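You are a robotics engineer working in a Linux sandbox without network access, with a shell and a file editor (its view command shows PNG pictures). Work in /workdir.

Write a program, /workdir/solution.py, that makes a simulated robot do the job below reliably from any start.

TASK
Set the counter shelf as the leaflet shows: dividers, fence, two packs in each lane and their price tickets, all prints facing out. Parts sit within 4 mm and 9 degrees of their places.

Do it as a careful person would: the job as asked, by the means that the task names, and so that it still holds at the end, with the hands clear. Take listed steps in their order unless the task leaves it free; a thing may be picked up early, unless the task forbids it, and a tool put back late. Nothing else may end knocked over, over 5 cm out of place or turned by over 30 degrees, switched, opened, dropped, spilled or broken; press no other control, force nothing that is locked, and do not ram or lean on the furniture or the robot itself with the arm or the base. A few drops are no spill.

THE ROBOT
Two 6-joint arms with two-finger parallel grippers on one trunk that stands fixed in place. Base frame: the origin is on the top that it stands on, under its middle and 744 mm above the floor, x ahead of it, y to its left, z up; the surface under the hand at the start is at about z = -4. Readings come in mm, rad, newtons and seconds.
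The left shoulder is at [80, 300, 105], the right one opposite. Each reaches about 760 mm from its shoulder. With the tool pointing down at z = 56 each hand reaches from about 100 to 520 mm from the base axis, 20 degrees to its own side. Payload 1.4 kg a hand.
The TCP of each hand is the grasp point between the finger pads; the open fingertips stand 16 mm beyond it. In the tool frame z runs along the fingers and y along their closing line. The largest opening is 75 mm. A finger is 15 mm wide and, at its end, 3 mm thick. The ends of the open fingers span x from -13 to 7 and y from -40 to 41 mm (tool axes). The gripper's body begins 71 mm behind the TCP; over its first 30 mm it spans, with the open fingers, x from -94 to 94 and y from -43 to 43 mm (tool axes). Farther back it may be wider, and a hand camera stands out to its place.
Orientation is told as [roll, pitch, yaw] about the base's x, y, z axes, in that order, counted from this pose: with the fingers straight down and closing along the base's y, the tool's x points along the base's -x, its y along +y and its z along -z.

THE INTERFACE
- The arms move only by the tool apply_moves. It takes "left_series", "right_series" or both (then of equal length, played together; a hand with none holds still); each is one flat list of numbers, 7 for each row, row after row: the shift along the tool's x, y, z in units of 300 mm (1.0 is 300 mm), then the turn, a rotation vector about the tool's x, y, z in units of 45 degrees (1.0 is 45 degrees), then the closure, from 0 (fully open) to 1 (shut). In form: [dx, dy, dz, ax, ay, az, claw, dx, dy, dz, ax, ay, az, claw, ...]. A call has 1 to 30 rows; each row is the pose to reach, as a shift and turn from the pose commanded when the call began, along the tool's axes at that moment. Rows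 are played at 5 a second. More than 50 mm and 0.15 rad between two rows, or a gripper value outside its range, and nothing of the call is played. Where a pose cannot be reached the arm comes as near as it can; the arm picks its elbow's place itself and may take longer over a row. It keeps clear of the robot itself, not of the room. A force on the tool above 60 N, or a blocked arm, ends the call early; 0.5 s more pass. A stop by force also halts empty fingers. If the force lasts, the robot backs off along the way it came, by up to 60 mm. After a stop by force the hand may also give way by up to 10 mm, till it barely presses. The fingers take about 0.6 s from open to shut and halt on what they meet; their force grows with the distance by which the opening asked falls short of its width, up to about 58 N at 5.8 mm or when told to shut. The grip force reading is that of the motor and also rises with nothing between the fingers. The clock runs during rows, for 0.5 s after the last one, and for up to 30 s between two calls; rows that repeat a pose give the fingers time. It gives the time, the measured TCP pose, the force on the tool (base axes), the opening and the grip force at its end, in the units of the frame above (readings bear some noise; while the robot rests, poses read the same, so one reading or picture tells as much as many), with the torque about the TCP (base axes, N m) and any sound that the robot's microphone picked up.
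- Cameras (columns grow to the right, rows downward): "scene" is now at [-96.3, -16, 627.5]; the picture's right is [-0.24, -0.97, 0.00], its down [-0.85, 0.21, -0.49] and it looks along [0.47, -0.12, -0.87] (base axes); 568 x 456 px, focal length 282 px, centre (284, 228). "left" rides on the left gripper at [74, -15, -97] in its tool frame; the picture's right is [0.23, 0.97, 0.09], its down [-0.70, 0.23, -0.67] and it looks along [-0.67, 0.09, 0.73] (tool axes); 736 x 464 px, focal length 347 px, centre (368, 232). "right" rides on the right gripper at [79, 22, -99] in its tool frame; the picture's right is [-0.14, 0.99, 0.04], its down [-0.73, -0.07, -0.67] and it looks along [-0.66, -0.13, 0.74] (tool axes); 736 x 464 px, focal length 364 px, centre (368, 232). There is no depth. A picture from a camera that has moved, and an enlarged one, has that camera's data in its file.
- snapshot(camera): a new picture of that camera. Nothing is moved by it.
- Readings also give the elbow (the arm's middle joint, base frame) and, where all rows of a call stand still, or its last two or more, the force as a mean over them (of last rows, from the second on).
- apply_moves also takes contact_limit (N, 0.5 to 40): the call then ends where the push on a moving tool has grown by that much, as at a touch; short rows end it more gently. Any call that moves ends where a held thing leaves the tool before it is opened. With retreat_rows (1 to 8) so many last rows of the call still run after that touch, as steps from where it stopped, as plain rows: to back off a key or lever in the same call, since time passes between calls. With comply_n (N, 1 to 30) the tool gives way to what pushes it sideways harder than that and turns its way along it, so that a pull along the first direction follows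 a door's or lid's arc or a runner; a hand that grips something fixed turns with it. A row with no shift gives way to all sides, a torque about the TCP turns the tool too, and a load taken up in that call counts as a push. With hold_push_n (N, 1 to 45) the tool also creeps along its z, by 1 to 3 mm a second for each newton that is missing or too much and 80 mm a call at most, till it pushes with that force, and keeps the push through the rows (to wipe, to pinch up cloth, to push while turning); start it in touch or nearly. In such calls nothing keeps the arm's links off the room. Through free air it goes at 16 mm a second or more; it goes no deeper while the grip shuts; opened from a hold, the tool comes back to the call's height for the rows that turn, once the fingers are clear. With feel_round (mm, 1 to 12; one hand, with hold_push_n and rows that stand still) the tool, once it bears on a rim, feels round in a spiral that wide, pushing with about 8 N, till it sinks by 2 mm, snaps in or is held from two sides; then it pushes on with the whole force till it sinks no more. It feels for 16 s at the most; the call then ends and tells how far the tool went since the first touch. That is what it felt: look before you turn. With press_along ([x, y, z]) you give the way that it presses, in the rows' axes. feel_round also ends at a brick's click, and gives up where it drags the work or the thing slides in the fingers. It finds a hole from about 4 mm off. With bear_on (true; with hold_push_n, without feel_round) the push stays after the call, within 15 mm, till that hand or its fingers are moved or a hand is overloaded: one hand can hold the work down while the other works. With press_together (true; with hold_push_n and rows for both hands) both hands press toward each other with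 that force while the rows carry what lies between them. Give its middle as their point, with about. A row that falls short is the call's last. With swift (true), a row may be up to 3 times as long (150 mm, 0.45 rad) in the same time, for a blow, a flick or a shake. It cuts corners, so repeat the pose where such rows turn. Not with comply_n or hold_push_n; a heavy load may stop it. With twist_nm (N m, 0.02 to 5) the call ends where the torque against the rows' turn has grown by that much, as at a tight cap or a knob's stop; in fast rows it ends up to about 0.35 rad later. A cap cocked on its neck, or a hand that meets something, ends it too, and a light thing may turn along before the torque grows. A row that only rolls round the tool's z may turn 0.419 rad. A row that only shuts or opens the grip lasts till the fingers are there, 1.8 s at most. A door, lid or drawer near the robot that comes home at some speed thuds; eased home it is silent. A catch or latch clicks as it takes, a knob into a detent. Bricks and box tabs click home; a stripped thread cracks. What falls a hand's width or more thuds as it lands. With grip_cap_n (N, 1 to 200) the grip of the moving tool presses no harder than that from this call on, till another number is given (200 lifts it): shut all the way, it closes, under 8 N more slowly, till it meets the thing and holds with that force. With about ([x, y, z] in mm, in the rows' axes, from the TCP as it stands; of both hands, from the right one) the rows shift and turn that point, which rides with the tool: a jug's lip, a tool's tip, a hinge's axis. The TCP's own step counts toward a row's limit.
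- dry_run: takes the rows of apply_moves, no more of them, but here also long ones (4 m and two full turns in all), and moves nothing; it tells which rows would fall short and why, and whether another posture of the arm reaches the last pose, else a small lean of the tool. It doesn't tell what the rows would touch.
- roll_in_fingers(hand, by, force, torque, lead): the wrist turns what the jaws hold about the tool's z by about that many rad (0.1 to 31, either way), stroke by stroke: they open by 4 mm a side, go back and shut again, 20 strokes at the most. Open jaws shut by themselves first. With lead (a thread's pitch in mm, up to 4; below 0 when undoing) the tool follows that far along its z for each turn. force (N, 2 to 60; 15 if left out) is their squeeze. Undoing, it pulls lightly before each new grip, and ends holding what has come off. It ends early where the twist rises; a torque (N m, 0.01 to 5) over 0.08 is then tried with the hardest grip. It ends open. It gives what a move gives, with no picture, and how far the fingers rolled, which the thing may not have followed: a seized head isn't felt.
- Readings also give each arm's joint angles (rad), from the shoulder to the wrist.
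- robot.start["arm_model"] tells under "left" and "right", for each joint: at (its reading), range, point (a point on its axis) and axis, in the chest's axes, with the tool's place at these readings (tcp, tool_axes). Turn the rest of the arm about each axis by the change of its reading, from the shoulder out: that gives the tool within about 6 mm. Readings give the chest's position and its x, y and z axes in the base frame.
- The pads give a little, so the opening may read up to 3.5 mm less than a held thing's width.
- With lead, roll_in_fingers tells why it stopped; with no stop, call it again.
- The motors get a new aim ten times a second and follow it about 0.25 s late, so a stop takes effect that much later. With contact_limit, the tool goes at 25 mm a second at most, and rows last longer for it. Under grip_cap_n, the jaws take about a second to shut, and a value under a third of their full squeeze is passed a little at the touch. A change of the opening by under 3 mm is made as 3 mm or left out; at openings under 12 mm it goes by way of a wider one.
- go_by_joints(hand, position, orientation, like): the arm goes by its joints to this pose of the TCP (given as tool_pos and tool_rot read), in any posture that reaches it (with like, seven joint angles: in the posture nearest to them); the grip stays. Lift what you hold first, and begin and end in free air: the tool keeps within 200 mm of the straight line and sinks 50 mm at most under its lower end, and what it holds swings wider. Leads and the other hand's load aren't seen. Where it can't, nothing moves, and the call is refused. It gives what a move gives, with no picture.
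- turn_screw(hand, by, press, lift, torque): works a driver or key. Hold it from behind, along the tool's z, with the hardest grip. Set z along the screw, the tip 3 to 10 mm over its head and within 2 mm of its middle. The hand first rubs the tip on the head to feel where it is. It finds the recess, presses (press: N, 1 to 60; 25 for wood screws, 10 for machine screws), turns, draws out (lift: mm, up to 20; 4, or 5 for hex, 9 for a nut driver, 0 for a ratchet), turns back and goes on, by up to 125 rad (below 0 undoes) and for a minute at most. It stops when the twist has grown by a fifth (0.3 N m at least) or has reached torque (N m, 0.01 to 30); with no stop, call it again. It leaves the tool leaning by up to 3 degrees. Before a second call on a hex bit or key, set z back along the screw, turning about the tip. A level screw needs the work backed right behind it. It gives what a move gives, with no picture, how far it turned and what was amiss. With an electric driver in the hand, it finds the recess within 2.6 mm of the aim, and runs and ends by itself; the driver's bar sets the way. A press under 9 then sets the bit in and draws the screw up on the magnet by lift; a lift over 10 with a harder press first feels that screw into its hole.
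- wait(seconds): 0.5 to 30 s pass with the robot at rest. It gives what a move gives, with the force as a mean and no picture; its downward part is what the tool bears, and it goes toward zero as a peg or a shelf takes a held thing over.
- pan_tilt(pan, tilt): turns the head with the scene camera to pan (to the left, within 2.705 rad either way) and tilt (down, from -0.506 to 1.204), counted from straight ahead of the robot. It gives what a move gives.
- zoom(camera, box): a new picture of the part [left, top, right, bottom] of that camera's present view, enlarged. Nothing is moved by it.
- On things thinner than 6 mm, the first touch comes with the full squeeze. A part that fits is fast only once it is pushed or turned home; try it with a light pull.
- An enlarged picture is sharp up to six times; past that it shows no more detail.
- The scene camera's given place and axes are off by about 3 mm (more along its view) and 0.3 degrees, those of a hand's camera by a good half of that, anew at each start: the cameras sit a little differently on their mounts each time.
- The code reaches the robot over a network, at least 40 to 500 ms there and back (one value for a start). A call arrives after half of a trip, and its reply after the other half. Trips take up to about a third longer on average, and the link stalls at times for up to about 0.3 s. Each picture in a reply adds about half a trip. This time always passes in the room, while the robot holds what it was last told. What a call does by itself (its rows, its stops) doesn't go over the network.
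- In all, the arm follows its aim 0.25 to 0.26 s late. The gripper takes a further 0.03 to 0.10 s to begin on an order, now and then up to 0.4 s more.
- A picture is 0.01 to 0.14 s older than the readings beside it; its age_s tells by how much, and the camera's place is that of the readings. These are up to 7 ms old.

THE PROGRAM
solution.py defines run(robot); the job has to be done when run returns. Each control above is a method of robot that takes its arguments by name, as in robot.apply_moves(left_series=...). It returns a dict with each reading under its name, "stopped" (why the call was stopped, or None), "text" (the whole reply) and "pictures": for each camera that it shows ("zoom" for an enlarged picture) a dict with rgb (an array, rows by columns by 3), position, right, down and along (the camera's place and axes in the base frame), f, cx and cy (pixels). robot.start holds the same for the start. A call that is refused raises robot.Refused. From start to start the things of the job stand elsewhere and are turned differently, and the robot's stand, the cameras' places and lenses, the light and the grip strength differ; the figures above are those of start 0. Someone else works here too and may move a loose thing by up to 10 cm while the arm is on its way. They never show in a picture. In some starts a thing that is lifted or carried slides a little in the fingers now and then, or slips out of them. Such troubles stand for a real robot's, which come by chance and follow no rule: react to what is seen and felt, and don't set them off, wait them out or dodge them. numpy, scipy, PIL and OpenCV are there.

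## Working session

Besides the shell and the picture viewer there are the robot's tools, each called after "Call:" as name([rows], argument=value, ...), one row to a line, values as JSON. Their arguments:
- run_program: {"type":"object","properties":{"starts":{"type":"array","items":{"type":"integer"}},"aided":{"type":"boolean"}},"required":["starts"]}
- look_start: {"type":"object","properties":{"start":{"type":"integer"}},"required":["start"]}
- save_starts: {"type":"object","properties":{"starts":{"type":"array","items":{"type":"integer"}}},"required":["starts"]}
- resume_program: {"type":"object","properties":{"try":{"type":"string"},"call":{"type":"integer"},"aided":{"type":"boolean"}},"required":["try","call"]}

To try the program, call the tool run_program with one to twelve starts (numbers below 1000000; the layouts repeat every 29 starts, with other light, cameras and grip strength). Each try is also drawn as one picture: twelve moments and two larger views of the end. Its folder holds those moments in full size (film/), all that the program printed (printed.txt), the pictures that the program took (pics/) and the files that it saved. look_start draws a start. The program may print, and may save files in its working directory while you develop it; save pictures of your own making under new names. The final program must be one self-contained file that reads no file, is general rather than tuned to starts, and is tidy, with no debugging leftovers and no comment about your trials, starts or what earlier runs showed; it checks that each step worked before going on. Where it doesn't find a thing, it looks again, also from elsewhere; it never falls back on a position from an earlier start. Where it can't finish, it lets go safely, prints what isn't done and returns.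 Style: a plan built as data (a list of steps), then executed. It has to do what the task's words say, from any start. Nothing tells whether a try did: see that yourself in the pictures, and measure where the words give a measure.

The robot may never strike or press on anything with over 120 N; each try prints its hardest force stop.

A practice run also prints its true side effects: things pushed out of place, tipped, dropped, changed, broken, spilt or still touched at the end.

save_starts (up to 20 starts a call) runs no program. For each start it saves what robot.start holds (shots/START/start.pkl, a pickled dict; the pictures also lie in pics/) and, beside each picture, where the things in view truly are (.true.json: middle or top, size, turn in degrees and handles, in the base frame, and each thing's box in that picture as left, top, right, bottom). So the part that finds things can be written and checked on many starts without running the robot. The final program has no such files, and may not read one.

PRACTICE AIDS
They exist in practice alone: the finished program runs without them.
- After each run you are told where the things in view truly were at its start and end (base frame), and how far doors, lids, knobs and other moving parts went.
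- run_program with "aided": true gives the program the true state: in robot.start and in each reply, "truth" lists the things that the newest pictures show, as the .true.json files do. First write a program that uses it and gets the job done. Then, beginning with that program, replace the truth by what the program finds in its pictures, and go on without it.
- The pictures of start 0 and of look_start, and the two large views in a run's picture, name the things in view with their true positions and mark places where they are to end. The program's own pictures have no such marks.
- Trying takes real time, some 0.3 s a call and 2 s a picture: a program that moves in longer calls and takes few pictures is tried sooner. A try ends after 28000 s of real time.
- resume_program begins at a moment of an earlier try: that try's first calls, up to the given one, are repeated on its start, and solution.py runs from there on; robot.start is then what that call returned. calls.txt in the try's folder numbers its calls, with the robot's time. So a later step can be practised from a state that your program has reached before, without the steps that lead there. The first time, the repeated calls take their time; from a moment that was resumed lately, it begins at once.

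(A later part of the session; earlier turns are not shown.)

View /workdir/v/m0.png

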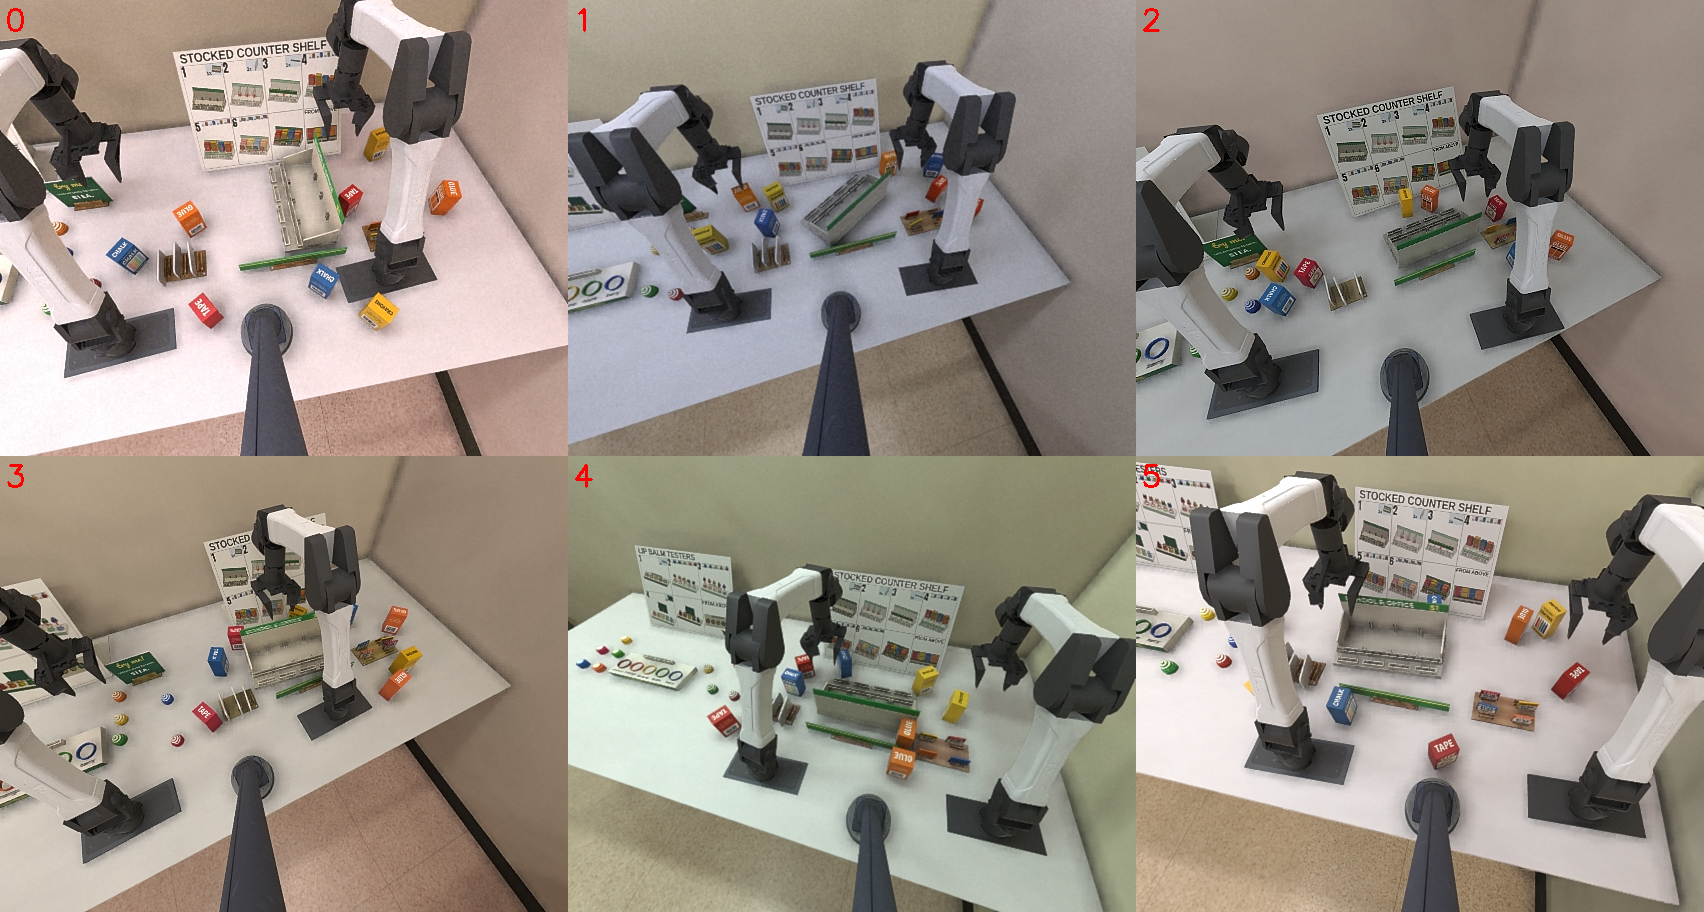

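View /workdir/v/m1.png

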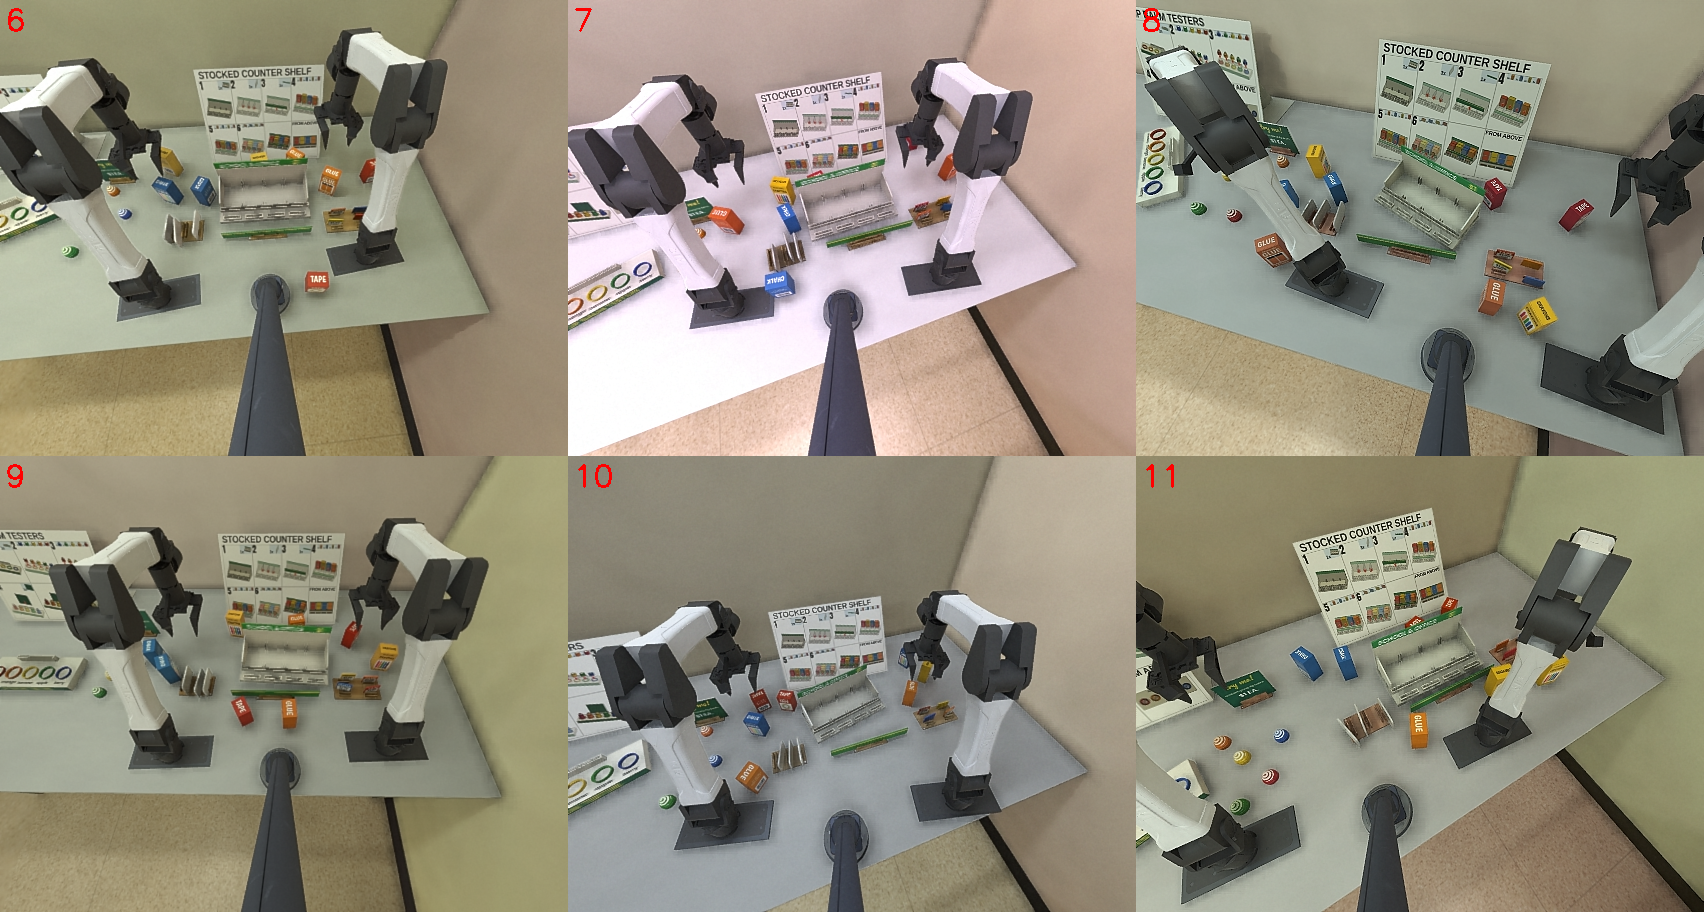

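View /workdir/v/m2.png

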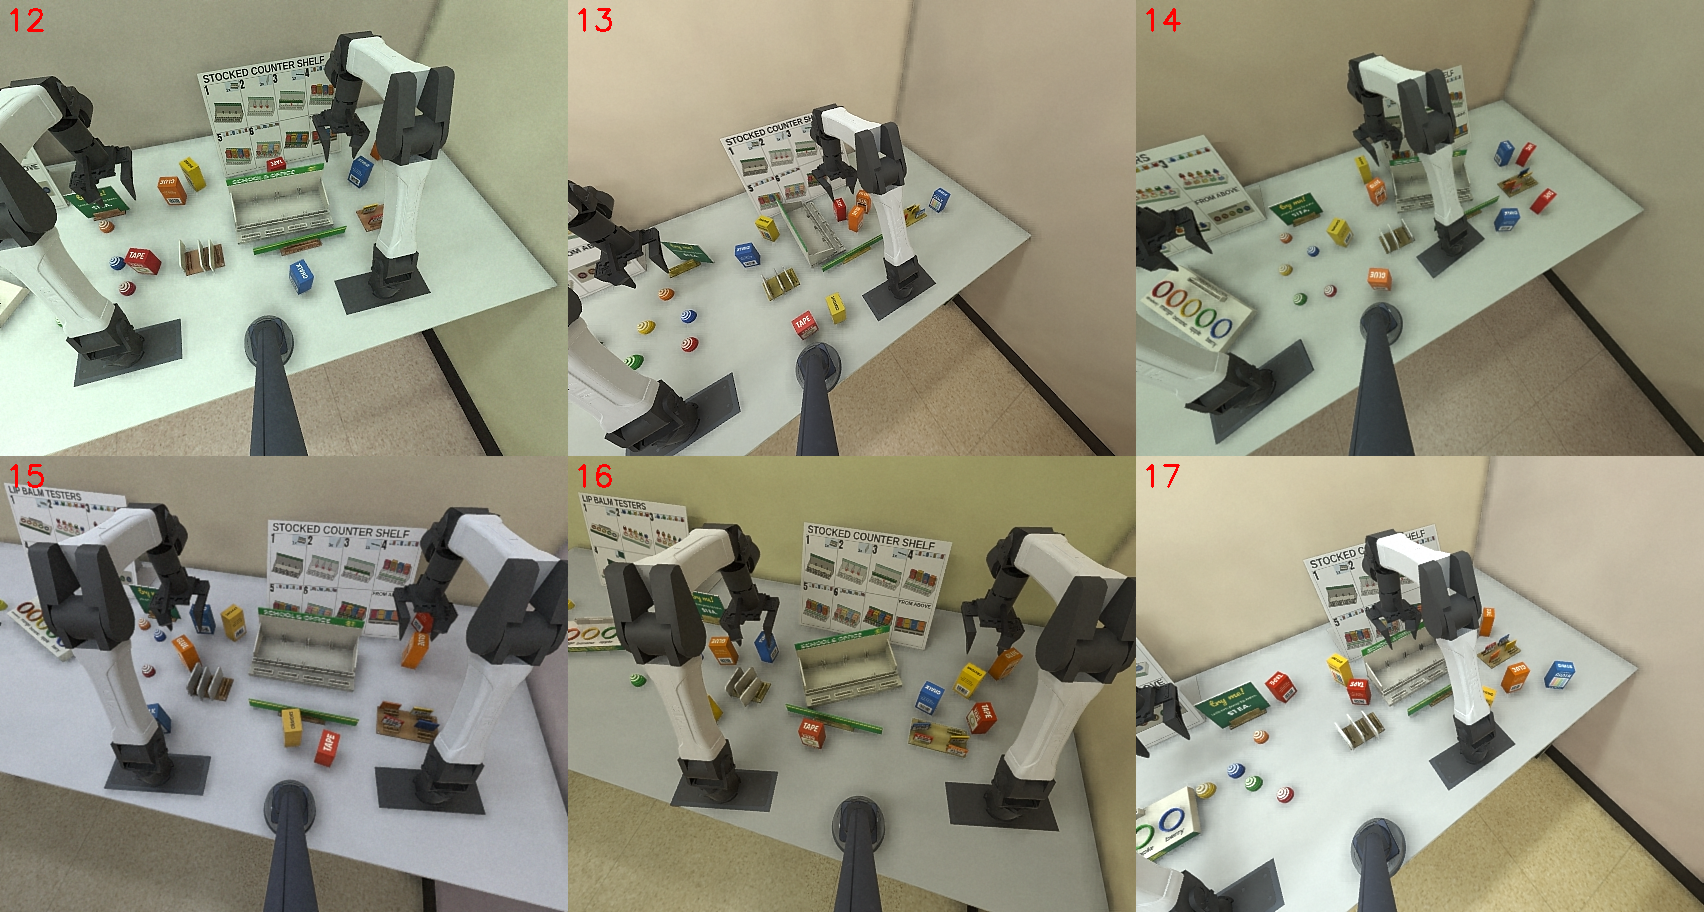

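View /workdir/v/m3.png

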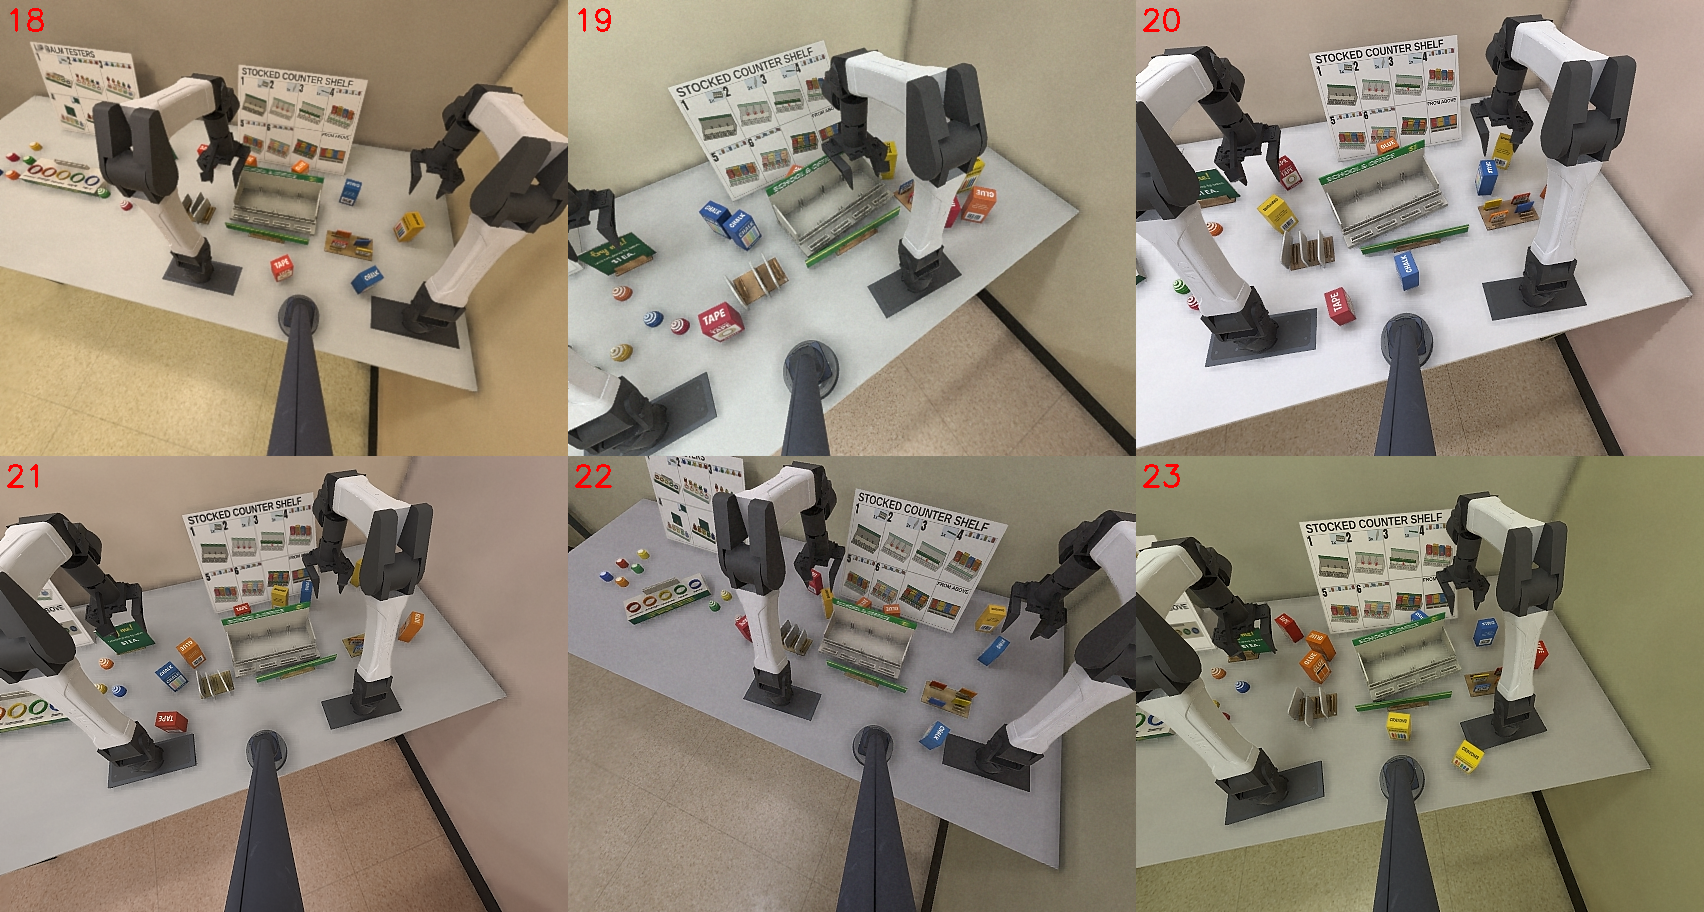

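View /workdir/v/m4.png

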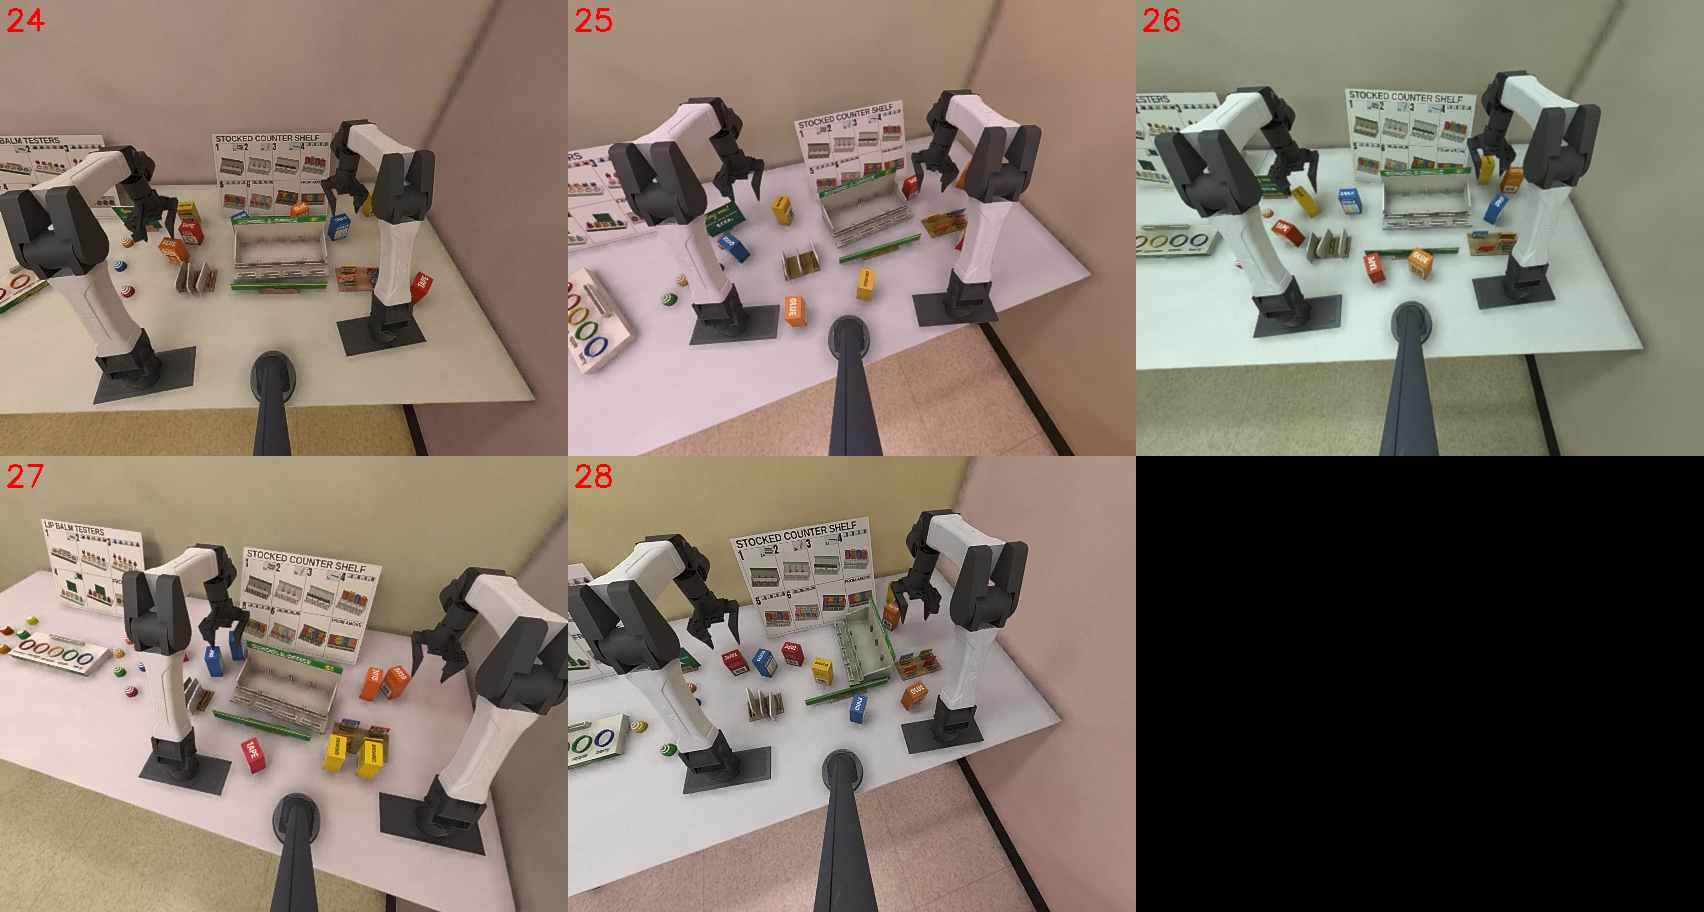

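```bash
cd /workdir; cat > solution.py <<'E'
import numpy as np, json, time
def run(robot):
    s=robot.start
    print(s.keys())
    print(json.dumps(s.get('truth'))[:300])
    for box in ([230,60,390,200],[232,65,332,145],[290,70,390,150],[228,110,328,190],[285,120,385,200],[218,165,342,265],[140,190,234,266],[320,240,414,316],[210,220,320,308]):
        t=time.time()
        r=robot.zoom(camera='scene',box=box)
        print(time.time()-t, r['text'], {k:(v if k!='rgb' else v.shape) for k,v in r['pictures']['zoom'].items()}, list(r.keys()))
    print(json.dumps(r.get('truth')))
    r=robot.apply_moves(left_series=[0,0,-.1,0,0,0,0])
    print(r['text'], list(r.keys()), list(r['pictures']))
    r=robot.dry_run(left_series=[0,0,-.1,0,0,0,0, -2,0,0,0,0,0,0])
    print(r)
    print([a for a in dir(robot) if not a.startswith('_')])
E
```

```text
(no output)
```

Call:
run_program(starts=[16], aided=true)

```text
start 16: the program ran to its end; ended at 2 s after 11 calls; force stops 0; side effects: none; picture: runs/004_start16/film.png
truly, at the start (base frame, mm): counter shelf middle [373.0, 41.0, 59.0], turned -71.0 degrees; shelf divider middle [330.0, 353.0, 27.0], turned -102.0 degrees; shelf divider middle [334.0, 324.0, 27.0], turned -111.0 degrees; shelf divider middle [300.0, 299.0, 27.0], turned -111.0 degrees; front fence middle [234.0, 75.0, 21.0], turned -102.0 degrees; tape pack middle [183.0, 117.0, 36.0], turned -103.0 degrees; tape pack middle [248.0, -285.0, 36.0], turned -173.0 degrees; red price ticket middle [194.0, -144.0, 21.0], turned -102.0 degrees; crayon box middle [353.0, -272.0, 44.0], turned 49.0 degrees; crayon box middle [237.0, 396.0, 44.0], turned 72.0 degrees; yellow price ticket middle [197.0, -228.0, 21.0], turned -87.0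 degrees; chalk box middle [447.0, 289.0, 40.0], turned 168.0 degrees; chalk box middle [296.0, -165.0, 40.0], turned 60.0 degrees; blue price ticket middle [225.0, -142.0, 21.0], turned -85.0 degrees; glue stick pack middle [423.0, 408.0, 42.0], turned 95.0 degrees; glue stick pack middle [419.0, -383.0, 42.0], turned -60.0 degrees
truly, at the end (base frame, mm): counter shelf middle [373.0, 41.0, 59.0], turned -71.0 degrees; shelf divider middle [330.0, 353.0, 27.0], turned -102.0 degrees; shelf divider middle [334.0, 324.0, 27.0], turned -111.0 degrees; shelf divider middle [300.0, 299.0, 27.0], turned -111.0 degrees; front fence middle [234.0, 75.0, 21.0], turned -102.0 degrees; tape pack middle [183.0, 117.0, 36.0], turned -103.0 degrees; tape pack middle [248.0, -285.0, 36.0], turned -173.0 degrees; red price ticket middle [194.0, -144.0, 21.0], turned -102.0 degrees; crayon box middle [353.0, -272.0, 44.0], turned 49.0 degrees; crayon box middle [237.0, 396.0, 44.0], turned 72.0 degrees; yellow price ticket middle [197.0, -228.0, 21.0], turned -87.0 degrees; chalk box middle [447.0, 289.0, 40.0], turned 168.0 degrees; chalk box middle [296.0, -165.0, 40.0], turned 60.0 degrees; blue price ticket middle [225.0, -142.0, 21.0], turned -85.0 degrees; glue stick pack middle [423.0, 408.0, 42.0], turned 95.0 degrees; glue stick pack middle [419.0, -383.0, 42.0], turned -60.0 degrees
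ad; no clear posture reaches the last pose from here)', 'left hand would fall short': 'row 1, 2 (row 1: joint 4 at its end (1 is at the shoulder); short by 24.0 mm and 0.0 rad; no clear posture reaches the last pose from here)', 'truth': [{'name': 'counter shelf', 'centre': [373.0, 41.0, 59.0], 'size': [266.0, 128.0, 119.0], 'yaw': -71.0, 'tilt': 0, 'foot_top_z': [0.0, 119.0]}, {'name': 'shelf divider', 'centre': [330.0, 353.0, 27.0], 'size': [4.0, 78.0, 43.0], 'yaw': -102.0, 'tilt': 0, 'foot_top_z': [6.0, 48.0]}, {'name': 'shelf divider', 'centre': [334.0, 324.0, 27.0], 'size': [4.0, 78.0, 43.0], 'yaw': -111.0, 'tilt': 0, 'foot_top_z': [6.0, 48.0]}, {'name': 'shelf divider', 'centre': [300.0, 299.0, 27.0], 'size': [4.0, 78.0, 43.0], 'yaw': -111.0, 'tilt': 0, 'foot_top_z': [5.0, 48.0]}, {'name': 'front fence', 'centre': [234.0, 75.0, 21.0], 'size': [251.0, 4.0, 32.0], 'yaw': -102.0, 'tilt': 0, 'foot_top_z': [6.0, 37.0]}, {'name': 'tape pack', 'centre': [183.0, 117.0, 36.0], 'size': [48.0, 35.0, 72.0], 'yaw': -103.0, 'tilt': 0, 'foot_top_z': [0.0, 72.0]}, {'name': 'tape pack', 'centre': [248.0, -285.0, 36.0], 'size': [48.0, 35.0, 72.0], 'yaw': -173.0, 'tilt': 0, 'foot_top_z': [0.0, 72.0]}, {'name': 'red price ticket', 'centre': [194.0, -144.0, 21.0], 'size': [43.0, 4.0, 32.0], 'yaw': -102.0, 'tilt': 0, 'foot_top_z': [6.0, 37.0]}, {'name': 'crayon box', 'centre': [353.0, -272.0, 44.0], 'size': [48.0, 35.0, 87.0], 'yaw': 49.0, 'tilt': 0, 'foot_top_z': [0.0, 87.0]}, {'name': 'crayon box', 'centre': [237.0, 396.0, 44.0], 'size': [48.0, 35.0, 87.0], 'yaw': 72.0, 'tilt': 0, 'foot_top_z': [0.0, 87.0]}, {'name': 'yellow price ticket', 'centre': [197.0, -228.0, 21.0], 'size': [43.0, 4.0, 32.0], 'yaw': -87.0, 'tilt': 0, 'foot_top_z': [6.0, 37.0]}, {'name': 'chalk box', 'centre': [447.0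, 289.0, 40.0], 'size': [48.0, 35.0, 80.0], 'yaw': 168.0, 'tilt': 0, 'foot_top_z': [0.0, 80.0]}, {'name': 'chalk box', 'centre': [296.0, -165.0, 40.0], 'size': [48.0, 35.0, 80.0], 'yaw': 60.0, 'tilt': 0, 'foot_top_z': [0.0, 80.0]}, {'name': 'blue price ticket', 'centre': [225.0, -142.0, 21.0], 'size': [43.0, 4.0, 32.0], 'yaw': -85.0, 'tilt': 0, 'foot_top_z': [6.0, 37.0]}, {'name': 'glue stick pack', 'centre': [423.0, 408.0, 42.0], 'size': [48.0, 35.0, 84.0], 'yaw': 95.0, 'tilt': 0, 'foot_top_z': [0.0, 84.0]}, {'name': 'glue stick pack', 'centre': [419.0, -383.0, 42.0], 'size': [48.0, 35.0, 84.0], 'yaw': -60.0, 'tilt': 0, 'foot_top_z': [0.0, 84.0]}], 'pictures': {}}
['Refused', 'start']
```

```bash
cd /workdir; ls -R runs/004_start16 | head -60; cut -c1-900 runs/004_start16/printed.txt | head -50; cat runs/004_start16/calls.txt | cut -c1-200
```

```text
runs/004_start16:
calls.txt
film
film.png
pics
printed.txt
solution.py

runs/004_start16/film:
00_0s.png
01_0s.png
02_0s.png
03_0s.png
04_0s.png
05_0s.png
06_2s.png
07_2s.png
08_2s.png
09_2s.png
10_2s.png
11_2s.png

runs/004_start16/pics:
000_left.json
000_left.png
000_right.json
000_right.png
000_scene.json
000_scene.png
001_zoom.json
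001_zoom.png
002_zoom.json
002_zoom.png
003_zoom.json
003_zoom.png
004_zoom.json
004_zoom.png
005_zoom.json
005_zoom.png
006_zoom.json
006_zoom.png
007_zoom.json
007_zoom.png
008_zoom.json
008_zoom.png
009_zoom.json
009_zoom.png
dict_keys(['stopped', 'text', 'time', 'left_tool_pos', 'left_tool_rot', 'left_force', 'left_wrist_torque', 'left_gripper_width', 'left_grasp_force', 'left_joint angles', 'left_elbow', 'right_tool_pos', 'right_tool_rot', 'right_force', 'right_wrist_torque', 'right_gripper_width', 'right_grasp_force', 'right_joint angles', 'right_elbow', 'chest position', 'chest axes', 'head pan, tilt', 'truth', 'pictures', 'arm_model'])
[{"name": "counter shelf", "centre": [373.0, 41.0, 59.0], "size": [266.0, 128.0, 119.0], "yaw": -71.0, "tilt": 0, "foot_top_z": [0.0, 119.0]}, {"name": "shelf divider", "centre": [330.0, 353.0, 27.0], "size": [4.0, 78.0, 43.0], "yaw": -102.0, "tilt": 0, "foot_top_z": [6.0, 48.0]}, {"name": "shelf di
0.35297203063964844 3.26 times; it has an f, cx and cy of its own {'position': array([-87.7,   4.5, 635. ]), 'right': array([ 0.0629, -0.998 ,  0.    ]), 'down': array([-0.8142, -0.0513, -0.5783]), 'along': array([ 0.5771,  0.0364, -0.8159]), 'f': 894.8, 'cx': 199.3, 'cy': 547.2, 'age_s': 0.049, 'rgb': (456, 568, 3)} ['stopped', 'text', '3.26 times; it has an f, cx and cy of its own', 'truth', 'pictures']
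0.28682518005371094 5.68 times; it has an f, cx and cy of its own {'position': array([-87.7,   4.5, 635. ]), 'right': array([ 0.0629, -0.998 ,  0.    ]), 'down': array([-0.8142, -0.0513, -0.5783]), 'along': array([ 0.5771,  0.0364, -0.8159]), 'f': 1560.5, 'cx': 295.4, 'cy': 926.6, 'age_s': 0.048, 'rgb': (456, 568, 3)} ['stopped', 'text', '5.68 times; it has an f, cx and cy of its own', 'truth', 'pictures']
0.26224732398986816 5.68 times; it has an f, cx and cy of its own {'position': array([-87.7,   4.5, 635. ]), 'right': array([ 0.0629, -0.998 ,  0.    ]), 'down': array([-0.8142, -0.0513, -0.5783]), 'along': array([ 0.5771,  0.0364, -0.8159]), 'f': 1560.5, 'cx': -34.1, 'cy': 898.2, 'age_s': 0.048, 'rgb': (456, 568, 3)} ['stopped', 'text', '5.68 times; it has an f, cx and cy of its own', 'truth', 'pictures']
0.26284027099609375 5.68 times; it has an f, cx and cy of its own {'position': array([-87.7,   4.5, 635. ]), 'right': array([ 0.0629, -0.998 ,  0.    ]), 'down': array([-0.8142, -0.0513, -0.5783]), 'along': array([ 0.5771,  0.0364, -0.8159]), 'f': 1560.5, 'cx': 318.1, 'cy': 671.0, 'age_s': 0.048, 'rgb': (456, 568, 3)} ['stopped', 'text', '5.68 times; it has an f, cx and cy of its own', 'truth', 'pictures']
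0.25188660621643066 5.68 times; it has an f, cx and cy of its own {'position': array([-87.7,   4.5, 635. ]), 'right': array([ 0.0629, -0.998 ,  0.    ]), 'down': array([-0.8142, -0.0513, -0.5783]), 'along': array([ 0.5771,  0.0364, -0.8159]), 'f': 1560.5, 'cx': -5.7, 'cy': 614.2, 'age_s': 0.028, 'rgb': (456, 568, 3)} ['stopped', 'text', '5.68 times; it has an f, cx and cy of its own', 'truth', 'pictures']
0.29009580612182617 4.56 times; it has an f, cx and cy of its own {'position': array([-87.7,   4.5, 635. ]), 'right': array([ 0.0629, -0.998 ,  0.    ]), 'down': array([-0.8142, -0.0513, -0.5783]), 'along': array([ 0.5771,  0.0364, -0.8159]), 'f': 1252.8, 'cx': 302.2, 'cy': 287.3, 'age_s': 0.027, 'rgb': (456, 568, 3)} ['stopped', 'text', '4.56 times; it has an f, cx and cy of its own', 'truth', 'pictures']
0.26965856552124023 6.00 times; it has an f, cx and cy of its own {'position': array([-87.7,   4.5, 635. ]), 'right': array([ 0.0629, -0.998 ,  0.    ]), 'down': array([-0.8142, -0.0513, -0.5783]), 'along': array([ 0.5771,  0.0364, -0.8159]), 'f': 1648.4, 'cx': 866.0, 'cy': 228.0, 'age_s': 0.027, 'rgb': (456, 568, 3)} ['stopped', 'text', '6.00 times; it has an f, cx and cy of its own', 'truth', 'pictures']
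0.29936885833740234 6.00 times; it has an f, cx and cy of its own {'position': array([-87.7,   4.5, 635. ]), 'right': array([ 0.0629, -0.998 ,  0.    ]), 'down': array([-0.8142, -0.0513, -0.5783]), 'along': array([ 0.5771,  0.0364, -0.8159]), 'f': 1648.4, 'cx': -214.0, 'cy': -72.0, 'age_s': 0.037, 'rgb': (456, 568, 3)} ['stopped', 'text', '6.00 times; it has an f, cx and cy of its own', 'truth', 'pictures']
0.27042436599731445 5.16 times; it has an f, cx and cy of its own {'position': array([-87.7,   4.5, 635. ]), 'right': array([ 0.0629, -0.998 ,  0.    ]), 'down': array([-0.8142, -0.0513, -0.5783]), 'along': array([ 0.5771,  0.0364, -0.8159]), 'f': 1418.6, 'cx': 382.1, 'cy': 42.1, 'age_s': 0.037, 'rgb': (456, 568, 3)} ['stopped', 'text', '5.16 times; it has an f, cx and cy of its own', 'truth', 'pictures']
[{"name": "counter shelf", "centre": [373.0, 41.0, 59.0], "size": [266.0, 128.0, 119.0], "yaw": -71.0, "tilt": 0, "foot_top_z": [0.0, 119.0]}, {"name": "shelf divider", "centre": [330.0, 353.0, 27.0], "size": [4.0, 78.0, 43.0], "yaw": -102.0, "tilt": 0, "foot_top_z": [6.0, 48.0]}, {"name": "shelf divider", "centre": [334.0, 324.0, 27.0], "size": [4.0, 78.0, 43.0], "yaw": -111.0, "tilt": 0, "foot_top_z": [6.0, 48.0]}, {"name": "shelf divider", "centre": [300.0, 299.0, 27.0], "size": [4.0, 78.0, 43.0], "yaw": -111.0, "tilt": 0, "foot_top_z": [5.0, 48.0]}, {"name": "front fence", "centre": [234.0, 75.0, 21.0], "size": [251.0, 4.0, 32.0], "yaw": -102.0, "tilt": 0, "foot_top_z": [6.0, 37.0]}, {"name": "tape pack", "centre": [183.0, 117.0, 36.0], "size": [48.0, 35.0, 72.0], "yaw": -103.0, "tilt": 0, "foot_top_z": [0.0, 72.0]}, {"name": "tape pack", "centre": [248.0, -285.0, 36.0], "size": [48.
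time: 1.6
left_tool_pos: [397.3, 294.3, 144.6]
left_tool_rot: [-0.014, 0.002, 0.003]
left_force: [-4.5, -0.3, -2.2]
left_wrist_torque: [-0.01, -0.09, 0.04]
left_gripper_width: 75.0
left_grasp_force: 0.2
left_joint angles: [0.009, 0.442, 0.0, 1.206, 1.496, 1.557, 0.012]
left_elbow: [193.0, 299.0, 344.1]
right_tool_pos: [397.4, -294.7, 120.6]
right_tool_rot: [0.009, 0.026, -0.003]
right_force: [-1.1, 0.2, 0.5]
right_wrist_torque: [0.01, 0.0, -0.01]
right_gripper_width: 75.0
right_grasp_force: 0.0
right_joint angles: [0.009, 0.456, 0.0, 1.286, 1.426, 1.56, 0.012]
right_elbow: [196.0, -299.1, 342.0]
left joints allow a turn about the tool's z of: [2.094, -2.094]
chest position: [-0.1, 0.2, 105.1]
chest axes: [[1.0, 0.0, 0.0], [0.0, 1.0, 0.0], [0.0, 0.0, 1.0]]
head pan, tilt: [0.063, 0.955] ['stopped', 'text', 'time', 'left_tool_pos', 'left_tool_rot', 'left_force', 'left_wrist_torque', 'left_gripper_width', 'left_grasp_force', 'left_joint angles', 'left_elbow', 'right_tool_pos', 'right_tool_rot', 'right_force', 'right_wrist_torque', 'right_gripper_width', 'right_grasp_force', 'right_joint angles', 'right_elbow', "left joints allow a turn about the tool's z of", 'chest position', 'chest axes', 'head pan, tilt', 'truth', 'pictures'] []
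{'stopped': None, 'text': 'left hand would fall short: row 1, 2 (row 1: joint 4 at its end (1 is at the shoulder); short by 24.0 mm and 0.0 rad; no clear posture reaches the last pose from here)', 'left hand would fall short': 'row 1, 2 (row 1: joint 4 at its end (1 is at the shoulder); short by 24.0 mm and 0.0 rad; no clear posture reaches the last pose from here)', 'truth': [{'name': 'counter shelf', 'centre': [373.0, 41.0, 59.0], 'size': [266.0, 128.0, 119.0], 'yaw': -71.0, 'tilt': 0, 'foot_top_z': [0.0, 119.0]}, {'name': 'shelf divider', 'centre': [330.0, 353.0, 27.0], 'size': [4.0, 78.0, 43.0], 'yaw': -102.0, 'tilt': 0, 'foot_top_z': [6.0, 48.0]}, {'name': 'shelf divider', 'centre': [334.0, 324.0, 27.0], 'size': [4.0, 78.0, 43.0], 'yaw': -111.0, 'tilt': 0, 'foot_top_z': [6.0, 48.0]}, {'name': 'shelf divider', 'centre': [300.0, 299.0, 27.0], 'size': [4.0, 78.0, 43.0], 'yaw': -111.0, 
['Refused', 'start']
1 0.1 s zoom
2 0.2 s zoom
3 0.3 s zoom
4 0.4 s zoom
5 0.4 s zoom
6 0.5 s zoom
7 0.6 s zoom
8 0.8 s zoom
9 0.8 s zoom
10 1.6 s apply_moves
11 1.7 s dry_run
```

View /workdir/runs/004_start16/film.png

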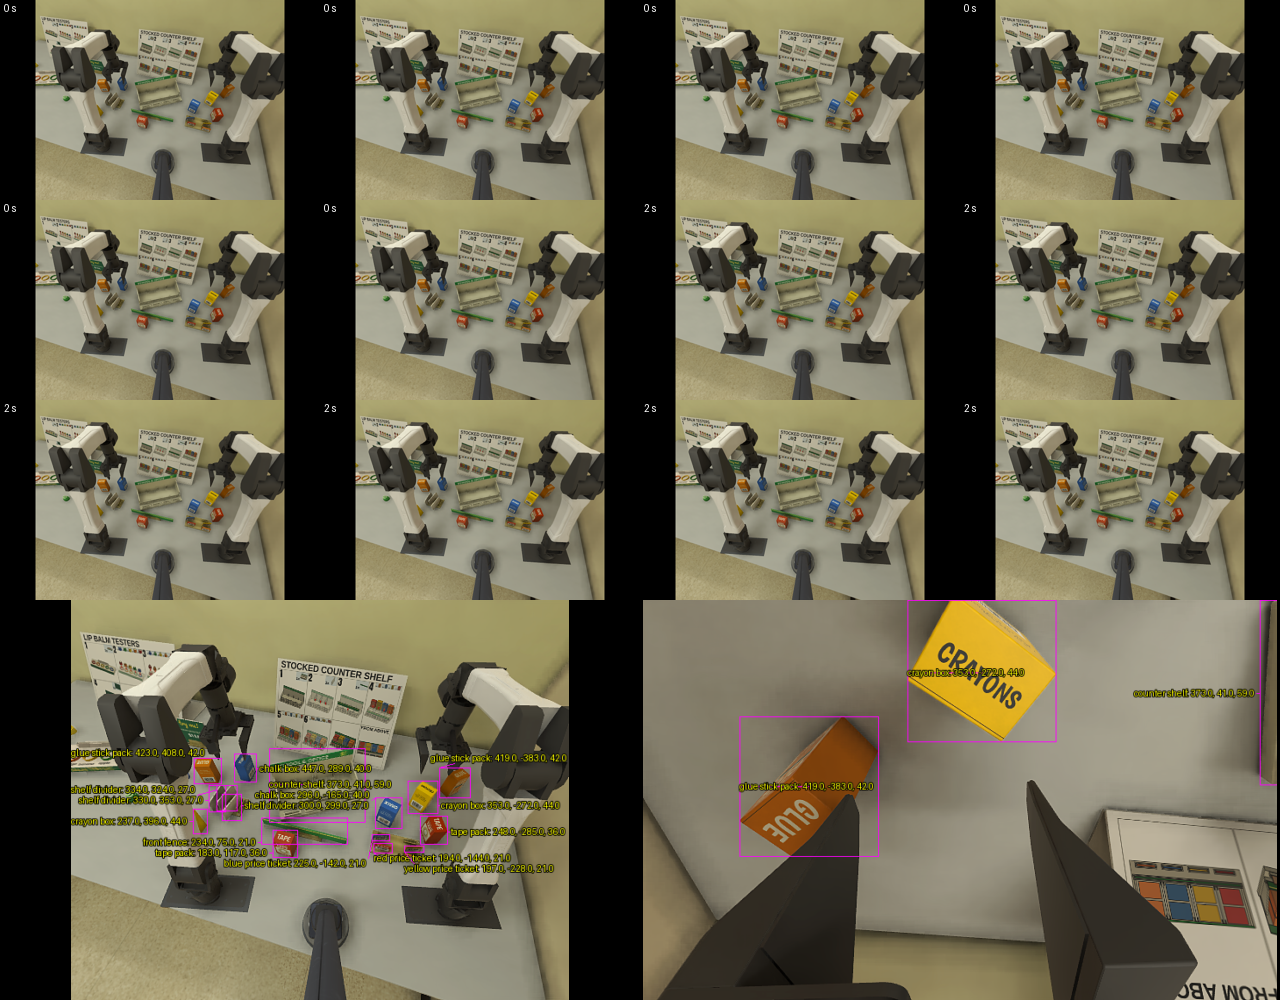

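```bash
cd /workdir; cat > dev/mm.py <<'E'
import sys,cv2,numpy as np
# usage: mm.py out cols scale files...
out,cols,sc=sys.argv[1],int(sys.argv[2]),float(sys.argv[3])
ims=[cv2.imread(f) for f in sys.argv[4:]]
h=max(i.shape[0] for i in ims);w=max(i.shape[1] for i in ims)
ims=[cv2.copyMakeBorder(i,0,h-i.shape[0],0,w-i.shape[1],0) for i in ims]
ims=[cv2.resize(i,None,fx=sc,fy=sc,interpolation=cv2.INTER_AREA if sc<1 else cv2.INTER_CUBIC) for i in ims]
for i,f in zip(ims,sys.argv[4:]): cv2.putText(i,f.split('/')[-1][:-4],(3,12),0,.45,(255,0,255),1)
while len(ims)%cols: ims.append(ims[0]*0)
cv2.imwrite(out,np.vstack([np.hstack(ims[i:i+cols]) for i in range(0,len(ims),cols)]))
E
P=runs/004_start16/pics; python3 dev/mm.py v/a.png 2 1.4 $P/00[2-5]_zoom.png;  python3 dev/mm.py v/b.png 2 1.4 $P/00[6-9]_zoom.png
```

```text
(no output)
```

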